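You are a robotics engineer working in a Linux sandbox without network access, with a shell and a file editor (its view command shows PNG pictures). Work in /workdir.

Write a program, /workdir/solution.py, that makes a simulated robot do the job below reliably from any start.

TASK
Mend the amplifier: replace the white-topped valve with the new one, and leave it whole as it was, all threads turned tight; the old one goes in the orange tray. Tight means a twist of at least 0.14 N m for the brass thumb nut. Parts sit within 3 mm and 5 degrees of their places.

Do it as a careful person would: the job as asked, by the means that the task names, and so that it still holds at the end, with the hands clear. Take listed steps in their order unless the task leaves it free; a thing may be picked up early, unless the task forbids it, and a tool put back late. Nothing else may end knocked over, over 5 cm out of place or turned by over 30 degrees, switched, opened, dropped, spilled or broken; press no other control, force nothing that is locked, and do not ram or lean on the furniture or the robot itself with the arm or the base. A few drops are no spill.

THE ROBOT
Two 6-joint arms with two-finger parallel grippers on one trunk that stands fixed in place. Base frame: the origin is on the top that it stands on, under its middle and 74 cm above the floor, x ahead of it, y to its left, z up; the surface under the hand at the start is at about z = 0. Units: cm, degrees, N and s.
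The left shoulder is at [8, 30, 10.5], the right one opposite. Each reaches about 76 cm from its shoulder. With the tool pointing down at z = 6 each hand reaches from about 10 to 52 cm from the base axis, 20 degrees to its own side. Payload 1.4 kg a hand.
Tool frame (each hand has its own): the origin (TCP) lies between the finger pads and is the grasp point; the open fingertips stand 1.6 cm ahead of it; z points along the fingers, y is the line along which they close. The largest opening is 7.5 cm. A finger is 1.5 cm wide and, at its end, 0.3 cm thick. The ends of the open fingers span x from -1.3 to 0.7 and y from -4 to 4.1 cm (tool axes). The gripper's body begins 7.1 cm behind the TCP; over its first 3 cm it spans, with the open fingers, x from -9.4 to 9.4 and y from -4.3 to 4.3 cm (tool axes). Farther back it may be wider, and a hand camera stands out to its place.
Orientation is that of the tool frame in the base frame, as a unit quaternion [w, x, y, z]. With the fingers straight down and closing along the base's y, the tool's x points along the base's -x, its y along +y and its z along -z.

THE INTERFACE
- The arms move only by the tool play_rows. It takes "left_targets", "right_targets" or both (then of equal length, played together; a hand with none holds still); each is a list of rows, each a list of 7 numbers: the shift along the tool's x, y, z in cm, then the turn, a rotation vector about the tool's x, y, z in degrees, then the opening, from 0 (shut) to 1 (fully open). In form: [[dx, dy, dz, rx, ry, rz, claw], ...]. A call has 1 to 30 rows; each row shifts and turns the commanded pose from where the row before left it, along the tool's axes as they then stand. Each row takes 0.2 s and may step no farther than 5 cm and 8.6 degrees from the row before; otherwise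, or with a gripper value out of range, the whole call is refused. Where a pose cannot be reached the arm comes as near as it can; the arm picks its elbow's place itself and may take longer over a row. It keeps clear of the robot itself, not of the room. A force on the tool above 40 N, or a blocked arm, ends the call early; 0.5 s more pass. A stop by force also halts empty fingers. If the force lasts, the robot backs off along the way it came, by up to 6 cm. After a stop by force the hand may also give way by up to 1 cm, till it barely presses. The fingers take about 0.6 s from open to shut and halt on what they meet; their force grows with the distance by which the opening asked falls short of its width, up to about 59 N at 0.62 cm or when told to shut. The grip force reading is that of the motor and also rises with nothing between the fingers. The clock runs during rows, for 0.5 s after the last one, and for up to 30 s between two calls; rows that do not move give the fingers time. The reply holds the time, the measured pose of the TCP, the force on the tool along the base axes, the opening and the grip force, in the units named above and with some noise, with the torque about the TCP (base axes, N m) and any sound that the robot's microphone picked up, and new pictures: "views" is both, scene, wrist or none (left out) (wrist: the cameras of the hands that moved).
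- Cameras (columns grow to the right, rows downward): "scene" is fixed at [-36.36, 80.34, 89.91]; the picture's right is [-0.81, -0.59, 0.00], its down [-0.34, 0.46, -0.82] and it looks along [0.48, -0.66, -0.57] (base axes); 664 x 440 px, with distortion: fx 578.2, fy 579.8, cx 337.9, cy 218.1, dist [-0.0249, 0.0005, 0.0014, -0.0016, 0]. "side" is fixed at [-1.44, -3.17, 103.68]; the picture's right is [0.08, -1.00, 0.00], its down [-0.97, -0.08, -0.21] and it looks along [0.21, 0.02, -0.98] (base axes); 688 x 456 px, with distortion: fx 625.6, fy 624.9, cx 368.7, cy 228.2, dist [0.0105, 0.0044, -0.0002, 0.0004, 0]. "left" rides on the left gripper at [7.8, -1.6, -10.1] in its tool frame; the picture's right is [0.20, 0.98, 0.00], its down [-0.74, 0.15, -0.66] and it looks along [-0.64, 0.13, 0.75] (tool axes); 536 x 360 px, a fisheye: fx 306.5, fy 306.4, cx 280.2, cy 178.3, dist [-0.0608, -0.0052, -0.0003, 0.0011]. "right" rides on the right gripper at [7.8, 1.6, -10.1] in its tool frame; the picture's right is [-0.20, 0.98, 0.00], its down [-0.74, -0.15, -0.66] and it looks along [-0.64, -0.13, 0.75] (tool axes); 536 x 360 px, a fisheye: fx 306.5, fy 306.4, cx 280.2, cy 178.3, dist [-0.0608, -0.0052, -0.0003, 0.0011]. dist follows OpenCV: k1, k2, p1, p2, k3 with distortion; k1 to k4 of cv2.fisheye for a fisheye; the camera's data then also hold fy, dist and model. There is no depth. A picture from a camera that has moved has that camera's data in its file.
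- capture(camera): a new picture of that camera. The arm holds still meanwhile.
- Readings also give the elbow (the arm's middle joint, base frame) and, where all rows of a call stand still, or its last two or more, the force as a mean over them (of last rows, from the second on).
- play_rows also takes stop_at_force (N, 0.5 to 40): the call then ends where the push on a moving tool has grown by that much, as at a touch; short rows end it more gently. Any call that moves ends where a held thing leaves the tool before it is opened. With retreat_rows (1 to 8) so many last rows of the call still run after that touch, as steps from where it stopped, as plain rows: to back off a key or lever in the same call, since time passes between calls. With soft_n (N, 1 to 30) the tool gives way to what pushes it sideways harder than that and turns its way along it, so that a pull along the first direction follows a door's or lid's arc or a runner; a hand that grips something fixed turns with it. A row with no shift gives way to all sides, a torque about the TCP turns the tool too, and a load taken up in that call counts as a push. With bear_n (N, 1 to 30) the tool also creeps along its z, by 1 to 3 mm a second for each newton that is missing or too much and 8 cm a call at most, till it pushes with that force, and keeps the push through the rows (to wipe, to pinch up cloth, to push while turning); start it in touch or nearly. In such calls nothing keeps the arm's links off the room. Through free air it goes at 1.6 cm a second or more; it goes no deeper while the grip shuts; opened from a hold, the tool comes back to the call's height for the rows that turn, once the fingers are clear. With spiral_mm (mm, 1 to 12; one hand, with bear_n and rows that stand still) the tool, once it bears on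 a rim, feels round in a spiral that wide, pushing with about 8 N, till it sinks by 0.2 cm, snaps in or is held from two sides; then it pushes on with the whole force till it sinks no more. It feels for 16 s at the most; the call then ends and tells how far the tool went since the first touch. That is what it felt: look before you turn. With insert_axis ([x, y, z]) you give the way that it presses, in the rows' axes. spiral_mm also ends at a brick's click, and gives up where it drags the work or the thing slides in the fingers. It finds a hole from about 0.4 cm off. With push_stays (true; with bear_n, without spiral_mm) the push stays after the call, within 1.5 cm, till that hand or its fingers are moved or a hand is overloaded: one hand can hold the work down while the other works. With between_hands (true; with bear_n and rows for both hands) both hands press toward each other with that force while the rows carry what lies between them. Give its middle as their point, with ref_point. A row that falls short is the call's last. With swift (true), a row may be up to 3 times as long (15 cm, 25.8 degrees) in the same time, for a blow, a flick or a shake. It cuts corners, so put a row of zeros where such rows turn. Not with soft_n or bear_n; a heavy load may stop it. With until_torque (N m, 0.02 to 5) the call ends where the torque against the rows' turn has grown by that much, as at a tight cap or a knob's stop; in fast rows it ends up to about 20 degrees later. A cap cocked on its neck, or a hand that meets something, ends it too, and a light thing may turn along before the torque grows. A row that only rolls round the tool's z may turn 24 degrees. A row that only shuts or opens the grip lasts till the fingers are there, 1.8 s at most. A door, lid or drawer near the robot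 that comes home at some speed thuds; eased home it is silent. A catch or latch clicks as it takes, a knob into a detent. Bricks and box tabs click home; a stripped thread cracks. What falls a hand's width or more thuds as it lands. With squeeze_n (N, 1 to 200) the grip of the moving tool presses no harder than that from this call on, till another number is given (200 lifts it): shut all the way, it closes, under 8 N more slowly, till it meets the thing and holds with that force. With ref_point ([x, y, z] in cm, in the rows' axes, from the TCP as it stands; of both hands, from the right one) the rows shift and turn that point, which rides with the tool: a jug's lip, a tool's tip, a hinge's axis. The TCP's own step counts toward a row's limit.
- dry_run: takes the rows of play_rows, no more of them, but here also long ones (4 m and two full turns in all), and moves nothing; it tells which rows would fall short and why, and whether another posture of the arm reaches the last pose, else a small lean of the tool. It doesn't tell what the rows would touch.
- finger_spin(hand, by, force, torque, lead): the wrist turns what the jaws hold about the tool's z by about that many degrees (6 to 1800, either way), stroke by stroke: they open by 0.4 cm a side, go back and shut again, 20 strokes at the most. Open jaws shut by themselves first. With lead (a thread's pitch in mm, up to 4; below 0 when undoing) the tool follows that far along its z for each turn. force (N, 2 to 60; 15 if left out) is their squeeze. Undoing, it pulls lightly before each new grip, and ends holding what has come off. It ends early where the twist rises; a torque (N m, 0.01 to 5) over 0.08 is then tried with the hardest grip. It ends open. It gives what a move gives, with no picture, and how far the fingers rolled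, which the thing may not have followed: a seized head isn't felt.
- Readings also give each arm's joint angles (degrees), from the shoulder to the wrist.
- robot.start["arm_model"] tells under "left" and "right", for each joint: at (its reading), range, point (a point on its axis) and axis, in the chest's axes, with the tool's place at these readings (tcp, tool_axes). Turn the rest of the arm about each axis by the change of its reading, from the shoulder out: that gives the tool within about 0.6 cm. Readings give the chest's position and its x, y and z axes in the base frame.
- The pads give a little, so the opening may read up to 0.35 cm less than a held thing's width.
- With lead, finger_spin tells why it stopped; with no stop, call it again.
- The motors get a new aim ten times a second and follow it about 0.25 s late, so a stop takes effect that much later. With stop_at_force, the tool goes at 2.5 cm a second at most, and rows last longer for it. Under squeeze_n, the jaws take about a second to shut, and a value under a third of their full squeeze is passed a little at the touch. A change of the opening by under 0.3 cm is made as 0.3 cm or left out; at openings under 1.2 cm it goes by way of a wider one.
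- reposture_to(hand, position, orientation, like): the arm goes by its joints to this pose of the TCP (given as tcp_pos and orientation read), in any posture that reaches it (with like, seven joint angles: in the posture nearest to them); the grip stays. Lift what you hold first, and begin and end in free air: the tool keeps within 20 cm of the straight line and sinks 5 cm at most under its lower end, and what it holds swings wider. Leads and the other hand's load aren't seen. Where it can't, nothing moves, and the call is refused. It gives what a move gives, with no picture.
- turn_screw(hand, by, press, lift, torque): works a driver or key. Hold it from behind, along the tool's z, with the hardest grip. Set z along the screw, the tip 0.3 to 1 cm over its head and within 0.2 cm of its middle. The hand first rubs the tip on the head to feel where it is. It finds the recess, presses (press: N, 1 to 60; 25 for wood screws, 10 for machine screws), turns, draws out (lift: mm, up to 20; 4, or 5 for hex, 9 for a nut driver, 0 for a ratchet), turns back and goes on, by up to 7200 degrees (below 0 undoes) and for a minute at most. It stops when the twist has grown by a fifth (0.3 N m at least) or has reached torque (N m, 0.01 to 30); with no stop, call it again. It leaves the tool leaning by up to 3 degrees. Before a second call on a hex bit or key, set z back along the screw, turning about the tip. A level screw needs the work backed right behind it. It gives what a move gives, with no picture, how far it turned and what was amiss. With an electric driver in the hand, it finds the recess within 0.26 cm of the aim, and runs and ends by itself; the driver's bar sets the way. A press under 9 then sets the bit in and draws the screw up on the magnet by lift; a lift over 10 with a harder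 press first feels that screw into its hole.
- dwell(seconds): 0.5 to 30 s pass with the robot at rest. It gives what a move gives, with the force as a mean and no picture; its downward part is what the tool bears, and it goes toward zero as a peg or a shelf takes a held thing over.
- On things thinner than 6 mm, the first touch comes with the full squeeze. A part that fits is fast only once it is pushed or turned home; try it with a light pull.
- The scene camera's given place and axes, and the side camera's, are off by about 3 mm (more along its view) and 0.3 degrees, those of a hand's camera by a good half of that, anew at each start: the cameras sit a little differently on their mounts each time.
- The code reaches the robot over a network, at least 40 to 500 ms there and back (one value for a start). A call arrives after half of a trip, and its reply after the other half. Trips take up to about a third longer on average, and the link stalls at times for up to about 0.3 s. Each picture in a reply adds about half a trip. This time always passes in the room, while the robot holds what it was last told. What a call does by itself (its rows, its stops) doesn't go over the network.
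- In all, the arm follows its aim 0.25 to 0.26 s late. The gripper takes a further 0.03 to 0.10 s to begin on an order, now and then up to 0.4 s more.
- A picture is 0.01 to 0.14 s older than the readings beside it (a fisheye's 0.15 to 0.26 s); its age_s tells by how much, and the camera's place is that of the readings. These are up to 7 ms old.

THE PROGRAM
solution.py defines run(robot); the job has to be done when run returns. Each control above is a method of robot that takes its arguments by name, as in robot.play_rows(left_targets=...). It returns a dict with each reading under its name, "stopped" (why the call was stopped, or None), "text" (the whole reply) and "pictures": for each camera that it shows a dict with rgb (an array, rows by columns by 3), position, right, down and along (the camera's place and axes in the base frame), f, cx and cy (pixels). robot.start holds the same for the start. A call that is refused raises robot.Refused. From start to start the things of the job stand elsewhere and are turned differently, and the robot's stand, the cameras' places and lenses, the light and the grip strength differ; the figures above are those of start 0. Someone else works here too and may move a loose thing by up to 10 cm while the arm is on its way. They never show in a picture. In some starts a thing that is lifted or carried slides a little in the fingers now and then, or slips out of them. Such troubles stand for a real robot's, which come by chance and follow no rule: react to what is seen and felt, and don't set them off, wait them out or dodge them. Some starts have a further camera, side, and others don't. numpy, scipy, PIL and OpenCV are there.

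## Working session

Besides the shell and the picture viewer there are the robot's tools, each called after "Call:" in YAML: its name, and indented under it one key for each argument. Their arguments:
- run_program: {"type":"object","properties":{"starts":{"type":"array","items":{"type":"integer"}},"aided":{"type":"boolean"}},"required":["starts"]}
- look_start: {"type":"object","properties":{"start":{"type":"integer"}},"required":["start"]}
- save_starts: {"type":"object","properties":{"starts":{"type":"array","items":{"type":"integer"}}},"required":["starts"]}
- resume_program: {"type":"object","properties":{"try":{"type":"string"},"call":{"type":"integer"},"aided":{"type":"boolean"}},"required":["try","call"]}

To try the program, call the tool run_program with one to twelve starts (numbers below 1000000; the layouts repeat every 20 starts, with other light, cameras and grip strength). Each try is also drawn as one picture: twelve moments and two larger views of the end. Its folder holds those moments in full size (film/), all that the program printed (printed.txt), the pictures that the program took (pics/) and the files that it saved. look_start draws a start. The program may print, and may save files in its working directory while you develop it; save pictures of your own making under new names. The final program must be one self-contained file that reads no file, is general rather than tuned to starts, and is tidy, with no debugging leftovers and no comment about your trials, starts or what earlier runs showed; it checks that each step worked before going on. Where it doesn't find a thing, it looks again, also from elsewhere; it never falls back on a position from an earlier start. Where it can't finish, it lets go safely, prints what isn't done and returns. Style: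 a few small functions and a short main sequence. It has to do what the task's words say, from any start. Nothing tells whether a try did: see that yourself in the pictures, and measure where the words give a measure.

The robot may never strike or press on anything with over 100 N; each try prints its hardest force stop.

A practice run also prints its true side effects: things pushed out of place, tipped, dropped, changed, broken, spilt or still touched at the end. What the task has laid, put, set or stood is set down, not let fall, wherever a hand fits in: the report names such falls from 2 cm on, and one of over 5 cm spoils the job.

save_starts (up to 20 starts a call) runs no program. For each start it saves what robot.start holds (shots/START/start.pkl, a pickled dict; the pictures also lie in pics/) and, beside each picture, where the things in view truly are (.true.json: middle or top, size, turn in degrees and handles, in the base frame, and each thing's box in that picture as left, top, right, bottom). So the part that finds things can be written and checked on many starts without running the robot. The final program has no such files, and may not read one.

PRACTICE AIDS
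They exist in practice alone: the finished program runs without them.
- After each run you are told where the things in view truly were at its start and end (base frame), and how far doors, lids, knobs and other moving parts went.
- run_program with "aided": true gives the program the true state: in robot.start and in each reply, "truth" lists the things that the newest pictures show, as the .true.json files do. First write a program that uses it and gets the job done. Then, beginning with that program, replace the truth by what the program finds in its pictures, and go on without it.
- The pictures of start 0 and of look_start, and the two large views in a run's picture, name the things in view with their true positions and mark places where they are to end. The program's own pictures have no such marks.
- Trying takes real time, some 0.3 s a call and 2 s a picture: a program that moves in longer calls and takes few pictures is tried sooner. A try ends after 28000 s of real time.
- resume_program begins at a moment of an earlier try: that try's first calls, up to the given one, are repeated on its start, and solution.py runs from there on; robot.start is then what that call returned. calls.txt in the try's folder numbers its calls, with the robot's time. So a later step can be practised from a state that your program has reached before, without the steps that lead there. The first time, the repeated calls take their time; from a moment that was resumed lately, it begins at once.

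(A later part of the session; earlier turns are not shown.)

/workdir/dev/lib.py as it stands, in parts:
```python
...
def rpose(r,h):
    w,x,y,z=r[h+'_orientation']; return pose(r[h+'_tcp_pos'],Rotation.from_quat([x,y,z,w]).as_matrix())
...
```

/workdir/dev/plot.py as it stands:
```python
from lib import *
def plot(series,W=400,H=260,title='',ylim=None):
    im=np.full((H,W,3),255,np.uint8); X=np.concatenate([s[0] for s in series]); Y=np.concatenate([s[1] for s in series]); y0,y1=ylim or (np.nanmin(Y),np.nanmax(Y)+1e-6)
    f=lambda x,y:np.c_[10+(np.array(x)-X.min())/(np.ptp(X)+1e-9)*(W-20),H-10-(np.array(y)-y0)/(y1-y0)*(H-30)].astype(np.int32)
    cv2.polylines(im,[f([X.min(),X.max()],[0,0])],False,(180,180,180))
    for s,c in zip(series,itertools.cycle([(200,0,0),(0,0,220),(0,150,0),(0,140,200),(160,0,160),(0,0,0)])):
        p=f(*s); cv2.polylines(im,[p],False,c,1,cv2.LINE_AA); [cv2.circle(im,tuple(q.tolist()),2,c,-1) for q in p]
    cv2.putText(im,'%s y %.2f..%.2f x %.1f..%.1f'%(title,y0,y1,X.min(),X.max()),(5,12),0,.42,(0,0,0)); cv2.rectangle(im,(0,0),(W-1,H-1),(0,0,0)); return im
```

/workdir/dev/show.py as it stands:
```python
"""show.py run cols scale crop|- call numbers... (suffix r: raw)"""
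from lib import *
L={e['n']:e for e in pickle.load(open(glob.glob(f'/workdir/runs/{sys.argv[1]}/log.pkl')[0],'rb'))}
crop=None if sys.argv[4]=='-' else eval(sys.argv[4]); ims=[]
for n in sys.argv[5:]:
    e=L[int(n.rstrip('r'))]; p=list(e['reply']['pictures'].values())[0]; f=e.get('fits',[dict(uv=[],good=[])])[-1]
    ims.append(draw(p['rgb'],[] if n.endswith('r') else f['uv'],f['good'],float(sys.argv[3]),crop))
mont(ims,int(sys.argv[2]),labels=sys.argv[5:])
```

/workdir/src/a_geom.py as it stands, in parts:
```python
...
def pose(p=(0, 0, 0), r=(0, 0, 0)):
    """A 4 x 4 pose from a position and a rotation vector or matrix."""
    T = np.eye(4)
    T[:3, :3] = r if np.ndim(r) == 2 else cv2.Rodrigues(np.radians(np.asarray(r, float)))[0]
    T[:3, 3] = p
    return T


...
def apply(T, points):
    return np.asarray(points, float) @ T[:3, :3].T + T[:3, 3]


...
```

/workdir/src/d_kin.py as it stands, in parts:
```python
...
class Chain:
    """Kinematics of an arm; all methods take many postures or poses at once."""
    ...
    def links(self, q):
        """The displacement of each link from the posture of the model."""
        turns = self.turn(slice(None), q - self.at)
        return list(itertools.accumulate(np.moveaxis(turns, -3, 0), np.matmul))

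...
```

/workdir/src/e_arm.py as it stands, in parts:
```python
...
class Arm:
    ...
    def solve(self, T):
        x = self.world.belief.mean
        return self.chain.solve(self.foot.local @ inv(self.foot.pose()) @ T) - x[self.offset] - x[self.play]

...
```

```bash
cd /workdir; d=$(ls -d runs/* | tail -1); cat $d/log.txt | grep -v "look" | cut -c1-170; grep look $d/log.txt | head -12; cd dev; python3 show.py '014*' 2 1.8 - 137 168 294 283
```

```text
-2.5538733271655794e-15
pull #317 t 536 tcp [ 0.01 -0.49 11.87] yaw -89.9 q3 65.4 F [-3.2 -4.8 -6.1] M [ 0.1  -0.13  0.  ] w 2.84 21.9
[([27.7, -0.4, 8.0], 0), ([24.5, -0.4, 8.8], 0)]
pull #319 t 537 tcp [-0.05 -0.61 11.92] yaw -89.8 q3 65.5 F [-0.7 -3.5 -7. ] M [ 0.16 -0.08  0.07] w 2.84 22.3
[([27.7, -0.4, 8.0], 0), ([24.5, -0.4, 8.8], 0)]
pull #321 t 539 tcp [ 0.01 -0.43 11.91] yaw -90.1 q3 65.4 F [-2.5 -4.  -8.7] M [ 0.14 -0.15 -0.04] w 2.84 21.9
[([27.7, -0.4, 8.0], 0), ([24.5, -0.4, 8.8], 0)]
pull #323 t 541 tcp [-0.06 -0.57 12.  ] yaw -89.6 q3 66.3 F [ -1.4  -4.8 -12.2] M [ 0.21 -0.1   0.02] w 2.84 21.5
[([27.7, -0.4, 8.0], 0), ([24.5, -0.4, 8.9], 1)]
pull #325 t 544 tcp [-0.09 -0.53 12.24] yaw -90.1 q3 67.1 F [ 0.7 -0.6 -8.8] M [0.23 0.02 0.16] w 2.84 21.9
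[([27.7, -0.4, 8.0], 0), ([24.5, -0.4, 9.1], 1)]
  #327 play_rows 546.3 ['heard: pop']
pull #327 t 546 tcp [-0.12 -0.37 13.21] yaw -90.1 q3 69.2 F [ 0.3  1.2 -3.7] M [ 0.15 -0.02 -0.06] w 2.84 21.5
[([27.7, -0.4, 8.0], 0), ([24.5, -0.3, 10.1], 1)]
pull #329 t 548 tcp [-0.05 -0.59 13.75] yaw -89.8 q3 69.7 F [ 0.9  0.7 -3.1] M [ 0.11  0.   -0.02] w 2.84 21.9
[([27.7, -0.4, 8.0], 0), ([24.5, -0.5, 10.6], 0)]
pull #331 t 550 tcp [ 0.13 -0.34 14.03] yaw -90.0 q3 70.4 F [-3.1 -4.  -5.1] M [ 0.09 -0.09 -0.08] w 2.84 22.2
[([27.7, -0.4, 8.0], 0), ([24.6, -0.5, 11.0], 1)]
== checkpoint pulled call 335 t 550.9
   line up [-0.02 -0.06  1.89] [-0.27 -0.01  0.26]
   line up [ 0.16 -0.03 -0.09] [-0.02 -0.47 -0.07]
   line up [-0.05 -0.   -0.01] [ 0.1  -0.14 -0.05]
 lowered [ 0.04 -0.05  1.1 ] [-0.33  0.19 -0.24] [2.  3.8 4.6]
push #356 t 567 tcp [-0.06 -0.73 12.89] yaw -90.0 q3 66.9 F [3.5 4.6 6.1] M [-0.1   0.14  0.04] w 2.82 21.9
   truth white-topped valve [([24.4, -0.4, 9.8], -89.0, 1)]
push #358 t 568 tcp [-0.   -0.69 12.84] yaw -90.0 q3 66.5 F [2.6 6.2 8.6] M [-0.12  0.14 -0.01] w 2.82 21.4
   truth white-topped valve [([24.4, -0.5, 9.8], -89.0, 1)]
push #360 t 570 tcp [-0.03 -0.77 12.47] yaw -90.1 q3 65.4 F [2.1 2.4 6.3] M [-0.08  0.16  0.03] w 2.82 21.8
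   truth white-topped valve [([24.4, -0.5, 9.4], -89.0, 1)]
push #362 t 572 tcp [ 0.06 -0.7  12.43] yaw -90.2 q3 64.9 F [0.5 0.9 6. ] M [-0.09  0.04  0.04] w 2.82 22.0
   truth white-topped valve [([24.4, -0.5, 9.4], -89.0, 1)]
push #364 t 574 tcp [ 0.   -0.82 12.38] yaw -90.0 q3 64.5 F [1.2 2.  8. ] M [-0.18  0.17  0.02] w 2.82 21.7
   truth white-topped valve [([24.4, -0.5, 9.4], -89.0, 1)]
push #366 t 576 tcp [ 0.11 -0.7  12.33] yaw -90.4 q3 64.1 F [ 1.6  2.7 10.3] M [-0.23  0.08 -0.02] w 2.82 21.5
   truth white-topped valve [([24.4, -0.5, 9.4], -89.0, 2)]
push #368 t 579 tcp [ 0.04 -0.91 12.29] yaw -90.2 q3 63.7 F [ 1.8  0.4 10.8] M [-0.18  0.12  0.04] w 2.82 22.2
   truth white-topped valve [([24.4, -0.5, 9.3], -89.0, 2)]
push #370 t 582 tcp [ 0.17 -0.76 12.27] yaw -90.7 q3 63.2 F [-0.9  0.1 11. ] M [-0.17  0.04 -0.03] w 2.82 22.0
   truth white-topped valve [([24.4, -0.6, 9.3], -89.0, 2)]
   line up [0.16 0.04 2.48] [-0.56  0.3  -0.27]
Traceback (most recent call last):
  File "solution.py", line 1031, in run
    try: _run(robot)
         ~~~~^^^^^^^
  File "solution.py", line 976, in run
    lower_onto(R,pose((0,0,SEAT_Z),(0,0,-90)),1.4,.7,[L] if i<2 else []); z=R.tool()
    ~~~~~~~~~~^^^^^^^^^^^^^^^^^^^^^^^^^^^^^^^^^^^^^^^^^^^^^^^^^^^^^^^^^^
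  File "solution.py", line 877, in lower_onto
    line_up(arm, pose(aside) @ raised(seat, rim + 0.25), eyes)
    ~~~~~~~^^^^^^^^^^^^^^^^^^^^^^^^^^^^^^^^^^^^^^^^^^^^^^^^^^^
  File "solution.py", line 863, in line_up
    world.confirm(arm, thing)
    ~~~~~~~~~~~~~^^^^^^^^^^^^
  File "solution.py", line 765, in confirm
    raise Failed(f"the {thing.name} is not where it was")
<run_path>.Failed: the valve is not where it was

  #308 look l ampli 0.66/421 valve 0.65/68 valve 0.54/84 valve 0.75/48
  #310 look r valve 0.00/0 valve 0.79/52 valve 0.56/109 ampli 0.82/210
  #314 look r valve 0.55/49 valve 0.57/136 valve 0.73/105 ampli 0.72/300
  #334 look r valve 0.00/0 valve 0.64/73 valve 0.62/110 ampli 0.82/226
  #335 look l ampli 0.64/429 valve 0.71/68 valve 0.80/45 valve 0.27/83
  #335 look l ampli 0.65/429 valve 0.72/68 valve 0.80/45
  #336 look l ampli 0.64/429 valve 0.72/68 valve 0.80/45 valve 0.27/83
  #336 look l ampli 0.63/429 valve 0.72/68 valve 0.82/45
  #337 look r valve 0.00/0 valve 0.64/55 valve 0.59/110 ampli 0.84/224
  #342 look l ampli 0.61/422 valve 0.66/68 valve 0.84/45 valve 0.22/79
  #342 look l ampli 0.62/424 valve 0.66/68 valve 0.84/45
  #343 look r valve 0.85/20 valve 0.45/143 valve 0.68/115 ampli 0.77/277
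```

View /workdir/v/z.png

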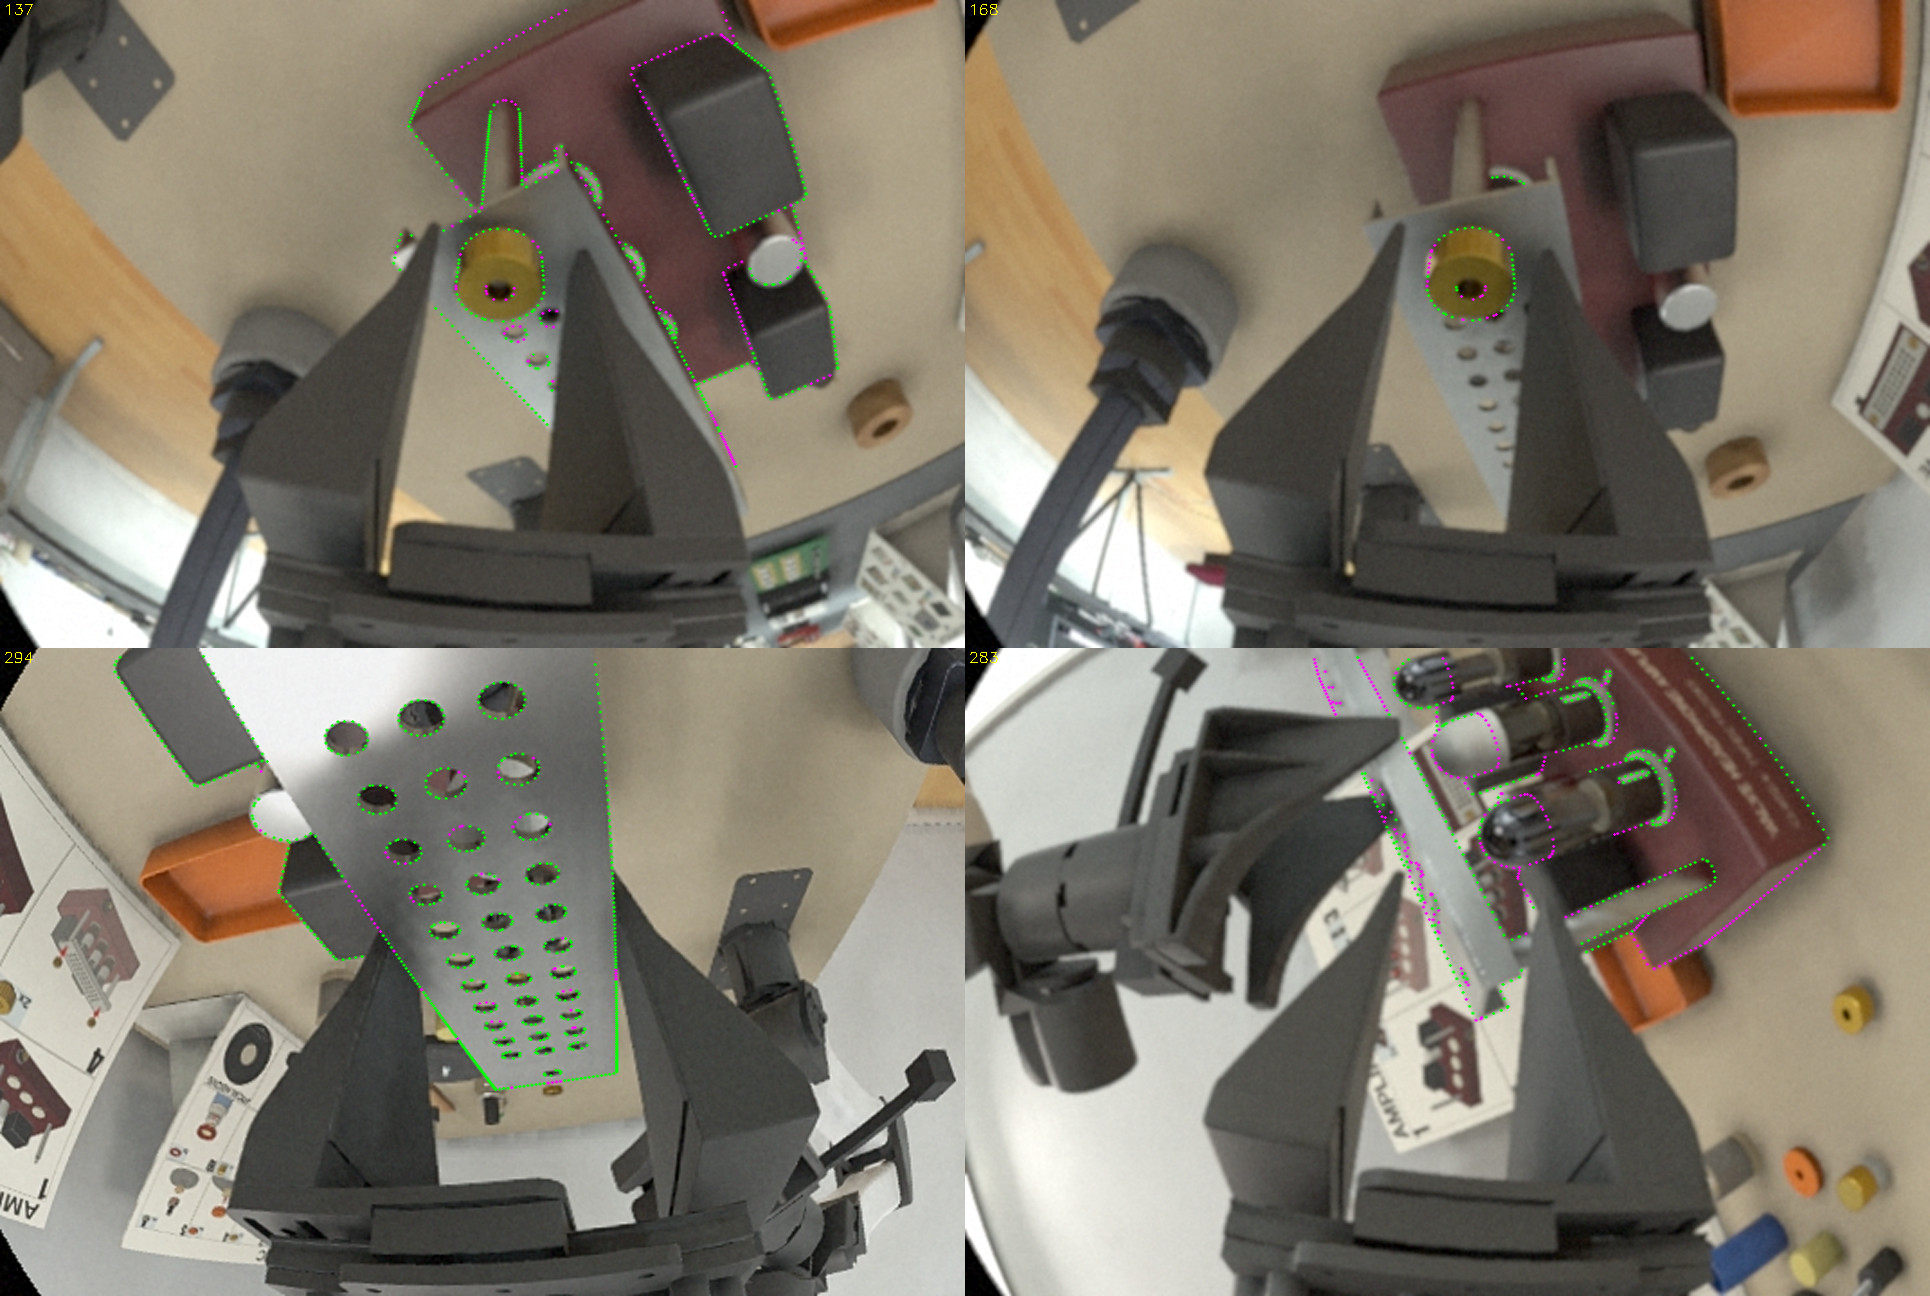

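```bash
cd /workdir/dev; cat > /tmp/t.py <<'E'
import sys; sys.path.insert(0,'/workdir/dev')
from plot import *
s0=pickle.load(open('/workdir/shots/16/start.pkl','rb')); ch=Chain(s0,'right')
ck=pickle.load(open('/workdir/runs/014_start16/ck_guard.pkl','rb')); cmd=ck['state']['arms'][1]['command']
D=[];TAU=[]
for e in pickle.load(open('/workdir/runs/015_start16/log.pkl','rb'))[1:]:
    if 'right_targets' not in e['args']: continue
    for r in e['args']['right_targets']: cmd=cmd@pose(r[:3],r[3:6])
    T=rpose(e['reply'],'right'); q=ch.solve(T); Ls=ch.links(q)
    ax=np.array([l[:3,:3]@a for l,a in zip(Ls,ch.axes)]); pt=np.array([apply(l,p) for l,p in zip(Ls,ch.points)])
    J=np.cross(ax,T[:3,3]-pt)/100
    tau=-(J@e['reply']['right_force']+ax@e['reply']['right_moment']); D.append(ch.solve(cmd)-q); TAU.append(tau)
    if e['n'] in (323,325,368,370): print(e['n'],D[-1],tau,J[:,2])
D=np.array(D);TAU=np.array(TAU); print([np.polyfit(D[:,j],TAU[:,j],1).round(3) for j in range(6)])
E
python3 /tmp/t.py; python3 show.py '015*' 3 2.4 140,0,410,230 310r 314 334r 334 343 372 
```

```text
323 [ 0.11 -1.28 -1.98  1.4   0.2   0.04] [ 0.42 -3.66 -4.29 -1.23 -0.12  0.18] [ 0.   -0.33 -0.28 -0.02  0.01  0.  ]
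325 [-0.4  -1.56 -1.96  1.37  0.45 -0.37] [ 0.16 -2.68 -2.27 -0.05  0.05  0.12] [ 0.   -0.33 -0.27 -0.02  0.01  0.  ]
368 [-0.28  2.06  1.74 -2.49 -0.8   0.02] [ 0.42  3.25  3.17  0.45 -0.3   0.05] [ 0.   -0.32 -0.29 -0.03  0.01  0.  ]
370 [-0.52  2.46  1.86 -2.69 -0.74 -0.15] [-0.25  3.4   2.91  0.13 -0.01 -0.01] [ 0.   -0.32 -0.29 -0.03  0.01  0.  ]
[array([0.54, 0.13]), array([ 1.19, -0.04]), array([ 1.85, -0.16]), array([-0.51, -0.36]), array([0.07, 0.03]), array([-0.01, -0.01])]Traceback (most recent call last):
  File "/workdir/dev/show.py", line 6, in <module>
    e=L[int(n.rstrip('r'))]; p=list(e['reply']['pictures'].values())[0]; f=e.get('fits',[dict(uv=[],good=[])])[-1]
                               ~~~~~~~~~~~~~~~~~~~~~~~~~~~~~~~~~~~~~^^^
IndexError: list index out of range
```

View /workdir/v/z.png

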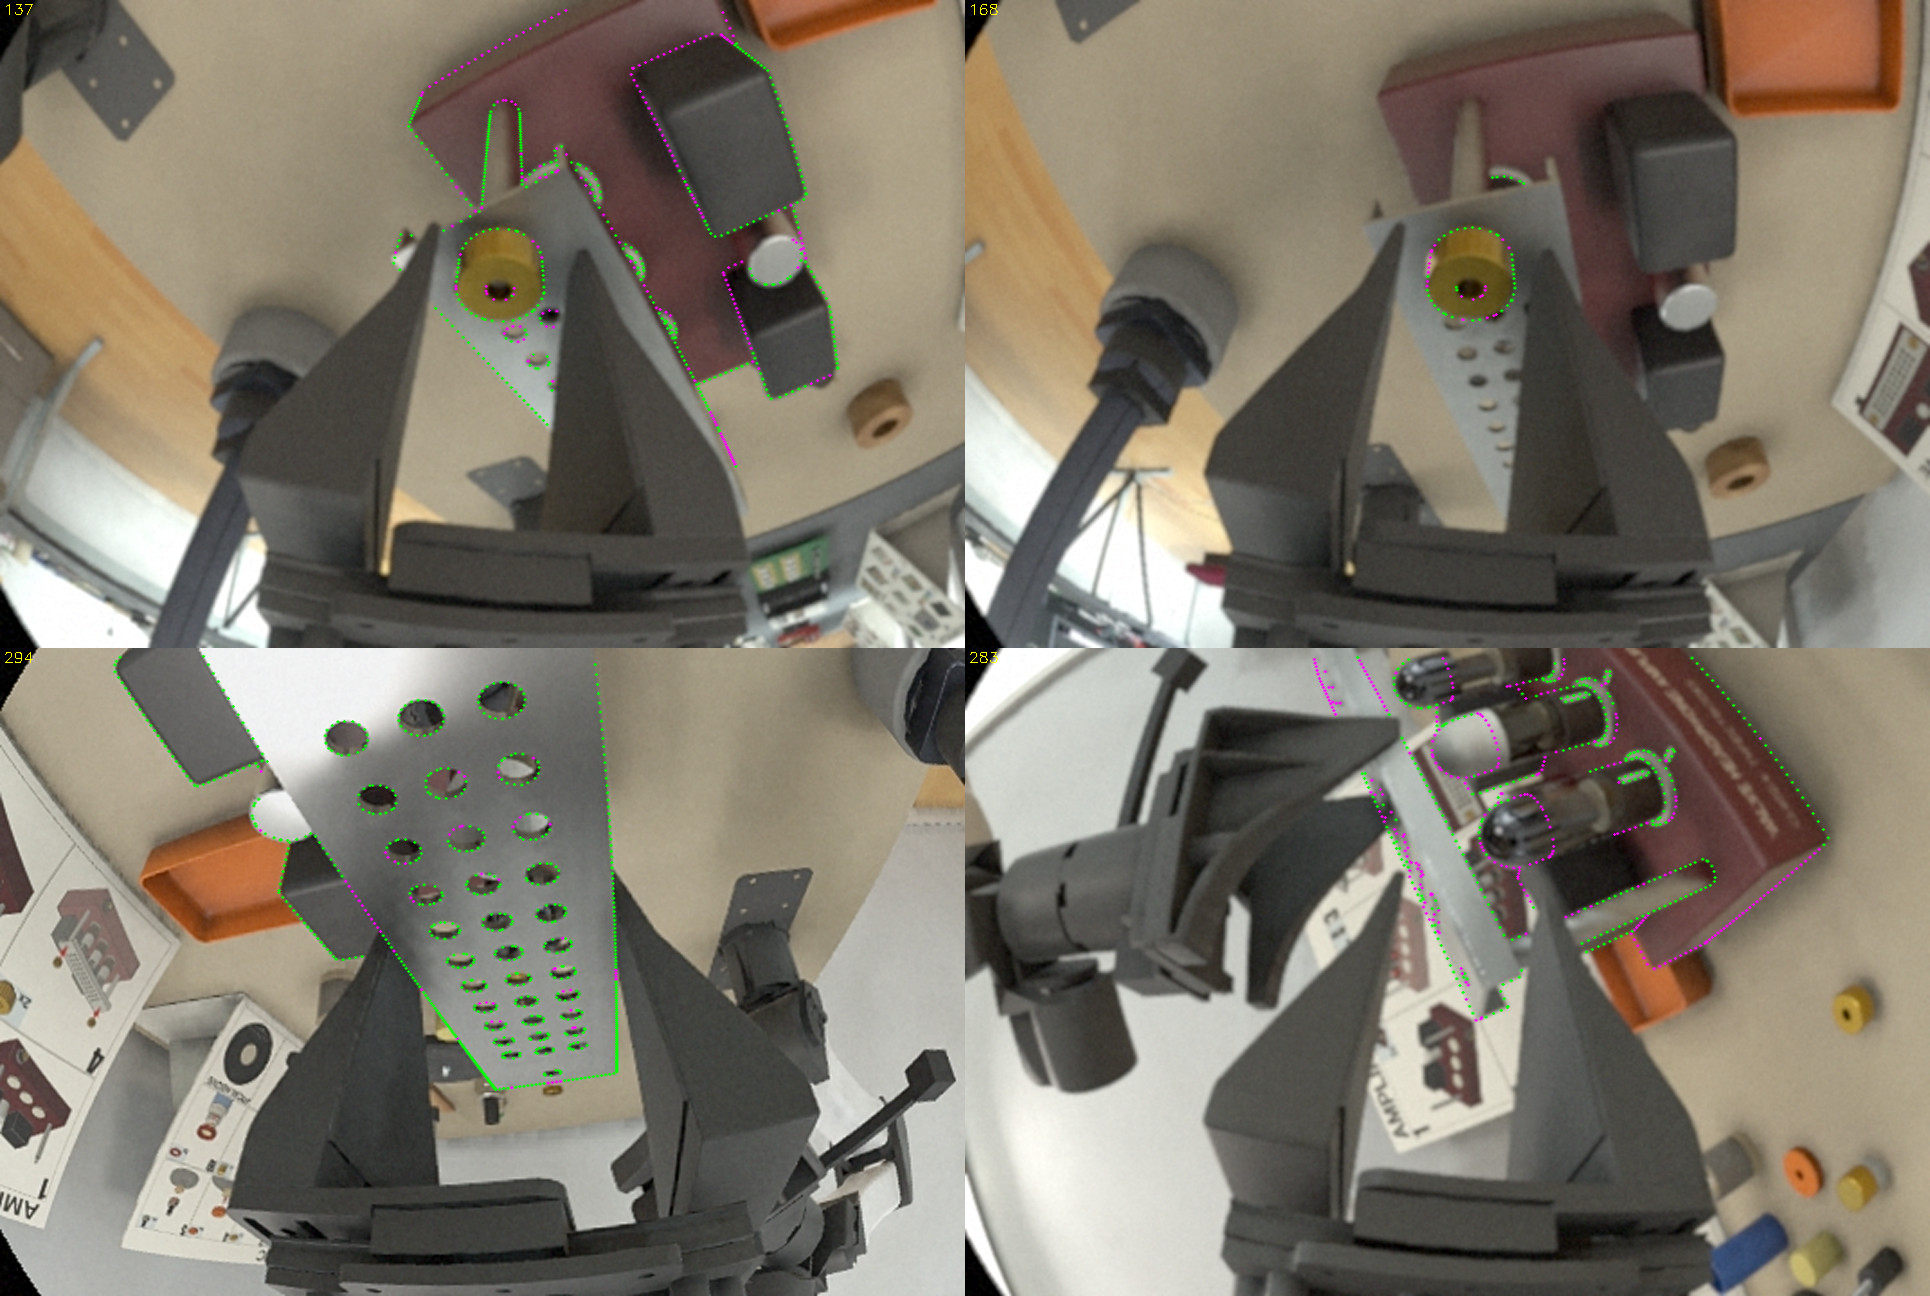

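```bash
cd /workdir; ls; ls src dev runs; wc -l src/*.py dev/*.py
```

```text
dev
pics
runs
shots
solution.py
src
start0
v
dev:
ba.py
base0.py
build.py
e1.py
fake.py
fing.py
geo.py
hooks.py
lib.py
mont.py
plot.py
show.py
vis0.py
x0.py
x1.py
x1full.py
x2.py

runs:
002_start0
003_start0
003_start13
004_start13
005_start16
007_start16
007_start36
008_start16
009_start16
010_start16
011_start16
012_start16
012_start36
013_start16
014_start16
015_start16

src:
a_geom.py
b_shapes.py
c_vision.py
d_kin.py
e_arm.py
f_world.py
h_handle.py
i_nuts.py
   75 src/a_geom.py
  144 src/b_shapes.py
  220 src/c_vision.py
   66 src/d_kin.py
  195 src/e_arm.py
   80 src/f_world.py
  107 src/h_handle.py
   32 src/i_nuts.py
   35 dev/ba.py
  102 dev/base0.py
   12 dev/build.py
   26 dev/e1.py
   46 dev/fake.py
   28 dev/fing.py
   41 dev/geo.py
   51 dev/hooks.py
   24 dev/lib.py
   13 dev/mont.py
    8 dev/plot.py
    8 dev/show.py
   48 dev/vis0.py
   44 dev/x0.py
   16 dev/x1.py
   25 dev/x1full.py
   17 dev/x2.py
 1463 total
```

```bash
cd /workdir; cat src/a_geom.py src/b_shapes.py
```

```text
"""Replace the white-topped valve of the amplifier.

Every thing has a model of convex solids. Its outline is fitted to the pictures by a Kalman filter that also
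learns how far the arms and the cameras are from their readings. Units: cm, degrees, N.
"""
import functools
import itertools

import cv2
import numpy as np
from scipy import ndimage
from scipy.spatial import ConvexHull
from scipy.spatial.transform import Rotation

UP = np.array([0.0, 0.0, 1.0])


class Failed(Exception):
    """A step did not work."""


# ---------------------------------------------------------------- geometry

def pose(p=(0, 0, 0), r=(0, 0, 0)):
    """A 4 x 4 pose from a position and a rotation vector or matrix."""
    T = np.eye(4)
    T[:3, :3] = r if np.ndim(r) == 2 else cv2.Rodrigues(np.radians(np.asarray(r, float)))[0]
    T[:3, 3] = p
    return T


def inv(T):
    return np.linalg.inv(T)


def norm(v):
    return np.linalg.norm(v, axis=-1)


def unit(v):
    return np.asarray(v, float) / (norm(v)[..., None] + 1e-12)


def rotvec(T):
    return Rotation.from_matrix(T[..., :3, :3]).as_rotvec(degrees=True)


def apply(T, points):
    return np.asarray(points, float) @ T[:3, :3].T + T[:3, 3]


def raised(T, height):
    return pose(UP * height) @ T


def heading(v):
    return np.degrees(np.arctan2(v[1], v[0]))


def lean(T):
    """The angle between the z axis of a pose and the vertical."""
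    return np.degrees(np.arccos(np.clip(T[2, 2], -1, 1)))


def angle_about(axis, a, b):
    return np.degrees(np.arctan2(np.cross(a, b) @ axis, np.sum(a * b, -1) - (a @ axis) * (b @ axis)))


def between(A, B, step=0.5, turn=3.0):
    """Poses on the straight way from A (left out) to B."""
    shift, spin = B[:3, 3] - A[:3, 3], rotvec(inv(A) @ B)
    n = int(np.ceil(max(1, norm(shift) / step, norm(spin) / turn)))
    return np.array([pose(shift * k / n) @ A @ pose(r=spin * k / n) for k in range(1, n + 1)])


# ---------------------------------------------------------------- models of the things

COLOURS = {"table": (165, 150, 125), "maroon": (100, 55, 58), "black": (58, 58, 57), "metal": (165, 165, 165),
           "white": (175, 173, 165), "brass": (170, 130, 30), "wood": (160, 112, 68), "orange": (185, 78, 22),
           "brown": (48, 36, 32), "glass": (110, 102, 88), "getter": (45, 44, 46), "hole": (70, 60, 58),
           "bore": (75, 52, 26)}


class Solid:
    """A convex piece of a thing. Only a `seen` one gives outlines, only a `hard` one is an obstacle."""

    def __init__(self, points, colour, seen=True, hard=True):
        points = np.asarray(points, float)
        hull = ConvexHull(points)
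        self.planes, face = np.unique(hull.equations.round(5) + 0.0, axis=0, return_inverse=True)
        face = face.ravel()
        edges = [(*np.delete(hull.simplices[i], k), face[i], face[j])
                 for i, row in enumerate(hull.neighbors) for k, j in enumerate(row) if face[i] < face[j]]
        self.ends, self.faces = points[np.array(edges)[:, :2]], np.array(edges)[:, 2:]
        self.centre = points.mean(0)
        self.radius = norm(points - self.centre).max()
        self.colour, self.seen, self.hard = colour, seen, hard

    def outline(self, eye, spacing):
        """Points on the silhouette and the direction of the edge at each."""
        facing = (self.planes @ [*eye, 1] > 0)[self.faces]
        a, b = self.ends[facing[:, 0] != facing[:, 1]].transpose(1, 0, 2)
        reach = np.cumsum(norm(b - a))
        if not len(reach):
            return a, a
        n = int(max(6, reach[-1] / spacing))
        at = (np.arange(n) + 0.5) * reach[-1] / n
        k = np.searchsorted(reach, at)
        along = unit(b - a)[k]
        return b[k] - along * (reach[k] - at)[:, None], along

    def depth(self, eye, rays):
        """How far along each ray the solid is met (inf where it is missed)."""
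        out = np.full(len(rays), np.inf)
        towards = self.centre - eye
        near = towards @ towards - (rays @ towards) ** 2 < self.radius ** 2
        slope = rays[near] @ self.planes[:, :3].T + 1e-12
        t = -(self.planes @ [*eye, 1]) / slope
        enter, leave = np.where(slope < 0, t, 0).max(1), np.where(slope > 0, t, np.inf).min(1)
        out[near] = np.where((enter < leave) & (enter > 0), enter, np.inf)
        return out

    def distance(self, points):
        return (points @ self.planes[:, :3].T + self.planes[:, 3]).max(-1)


def box(xs, ys, zs, bevel=0.0):
    corners = np.array(list(itertools.product(xs, ys, zs)), float)
    inward = np.sign(corners.mean(0) - corners) * bevel
    return np.vstack([corners + inward * (1 - axis) for axis in np.eye(3)])


def lathe(profile, x=0.0, y=0.0, sides=20):
    """A round body from (radius, z) pairs."""
    a = np.arange(sides) * 2 * np.pi / sides
    grow = 1 + (np.pi / sides) ** 2 / 3
    return np.vstack([np.c_[x + r * grow * np.cos(a), y + r * grow * np.sin(a), np.full(sides, z)] for r, z in profile])


def rod(radius, low, high, x=0.0, y=0.0, sides=20):
    return lathe([(radius, low), (radius, high)], x, y, sides)


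# The amplifier's frame lies on the table under the middle socket: x along the row of valves, y to the back.
# The guard's frame lies on its top, a nut's on its underside, a valve's at its pin tips with x to its mark.
SOCKETS, STUDS = (-5.0, 0.0, 5.0), (-9.7, 9.7)
SEAT_Z, GUARD_Z, STUD_Z = 4.0, 14.8, 16.0
PIN_LENGTH, VALVE_LENGTH, GUARD_DEPTH, HOLDER_Z = 1.4, 9.6, 1.4, 3.4


def amplifier_solids():
    solids = [Solid(box((-11.45, 11.45), (-3.755, 10.165), (0.49, 5), 0.1), "maroon"),
              Solid(rod(1.28, 5, 9.12, 0, 7.67, 12), "metal", seen=False),
              Solid(rod(1.28, 9.12, 9.13, 0, 7.67), "metal", hard=False),
              Solid(box((7.6, 9.8), (-5.7, -3.8), (1.6, 3.8)), "black", seen=False)]
    for x in (-6, 6):
        solids.append(Solid(box((x - 2.94, x + 2.94), (5.35, 9.65), (4.8, 9.93), 0.2), "black"))
    for x in STUDS:
        solids += [Solid(rod(0.59, 5, 14.6, x, 0, 12), "metal"), Solid(rod(0.25, 14.6, STUD_Z, x, 0, 10), "metal")]
    for x in SOCKETS:
        solids += [Solid(rod(1.76, 5, 5.39, x), "white", hard=False),
                   Solid(box((x - 0.15, x + 0.15), (-2.95, -2.1), (5, 5.02)), "white", hard=False)]
    return solids


def guard_solids():
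    solids = [Solid(box((-11, 11), (-2.6, 2.6), (-0.2, 0)), "metal")]
    solids += [Solid(box((-11, 11), (s * 2.6, s * 2.4), (-GUARD_DEPTH, -0.1)), "metal") for s in (-1, 1)]
    holes = [(1.4 * i, 1.2 * j) for i in range(-5, 6) for j in (-1, 0, 1)] + [(x, 0) for x in STUDS]
    return solids + [Solid(rod(0.335, 0, 0.01, x, y, 10), "hole", hard=False) for x, y in holes]


def nut_solids():
    return [Solid(rod(1.055, 0.4, 1.46), "brass"), Solid(rod(0.6, 0, 0.4), "brass"),
            Solid(rod(0.34, -0.01, 1.47, sides=10), "bore", hard=False)]


def valve_solids(top="getter"):
    dome = [(1.4, 7.1)] + [(1.4 * np.cos(a), 8.2 + 1.4 * np.sin(a)) for a in np.radians([0, 20, 40, 60, 80])]
    solids = [Solid(rod(1.49, PIN_LENGTH, 3.8), "brown"), Solid(rod(1.38, 3.8, 7.1, sides=12), "glass", seen=False),
              Solid(lathe(dome, sides=16), top)]
    for x, y in itertools.product((-0.58, 0.58), repeat=2):
        solids.append(Solid(lathe([(0.08, 0), (0.17, 0.15), (0.17, PIN_LENGTH)], x, y, 8), "brass"))
    return solids + [Solid(box((1.48, 1.52), (-0.12, 0.12), (1.8, 3.4)), "white", hard=False)]


def holder_solids():
    return [Solid(rod(3.4, 0, HOLDER_Z, sides=28), "wood"), Solid(rod(1.58, HOLDER_Z, HOLDER_Z + 0.01), "bore", hard=False)]


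def tray_solids():
    walls = [box((s * 3.8, s * 4.25), (-6.25, 6.25), (0, 2.8)) for s in (-1, 1)]
    walls += [box((-4.25, 4.25), (s * 5.8, s * 6.25), (0, 2.8)) for s in (-1, 1)]
    shell = np.vstack([lathe([(0.9, 0), (1.05, 2.8)], x, y, 12) for x in (-3.2, 3.2) for y in (-5.2, 5.2)])
    return [Solid(shell, "orange", hard=False)] + [Solid(w, None, seen=False) for w in walls]


@functools.cache
def hand_solids(width):
    tip = [(0.55, 0, 1.57), (0.55, 0.31, 1.57), (-0.7, 0, 1.55), (-0.7, 0.25, 1.55)]
    waist = [(0.555, 0.1, -1.08), (0.555, 0.76, -1.08), (-2.93, 0.065, -1.08), (-2.93, 0.5, -1.08)]
    root = [(0.555, 0.3, -5), (0.555, 2.38, -5), (-5.35, 0.275, -3.6), (-5.35, 1, -3.6)]
    heel = [(1, 0.3, -7), (1, 2.7, -7), (1, 2.7, -5.2), (-7, 0.3, -7), (-7, 0.3, -4.8), (-7, 2.5, -7)]
    fingers = [Solid((np.array(points) + [0, width / 2, 0]) * [1, s, 1], "black", seen)
               for points, seen in ((tip + waist, True), (waist + root, True), (root + heel, False)) for s in (-1, 1)]
    return fingers + [Solid(box((-9.4, 1.2), (-6, 6), (-9.3, -6.3)), "black", seen=False)]


def hand_balls(width, camera_y):
    """Balls (x, y, z, radius) that fill a hand, in the tool frame."""
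    finger = [(0.4, 1.45, 0.2), (-0.7, 1.45, 0.2), (0.4, 0.3, 0.35), (-1.1, 0.3, 0.35), (0.3, -1.2, 0.5), (-1.9, -1.2, 0.5),
              (0, -2.7, 0.8), (-2.9, -2.7, 0.8), (-0.3, -4.3, 1.2), (-4.5, -4.5, 1.1), (-0.4, -6, 1.45), (-3, -6, 1.45),
              (-6.3, -5.8, 1.3), (-8.5, -6.3, 1.3)]
    balls = [(x, s * (width / 2 + r), z, r) for x, z, r in finger for s in (-1, 1)]
    balls += [(x, y, -8.4, 1.7) for x in (-8, -4.4, -0.7) for y in (-3, 0, 3)]
    balls += [(-4.4, 0, z, 3.3) for z in (-11.5, -15, -18.5)] + [(-8.3, 0, -10.3, 1.5)]
    return np.array(balls + [(x, camera_y * x / 8, -12.3, 1.1) for x in (1.5, 3.5, 5.5)] + [(8.7, camera_y, -11.5, 2.3)])
```

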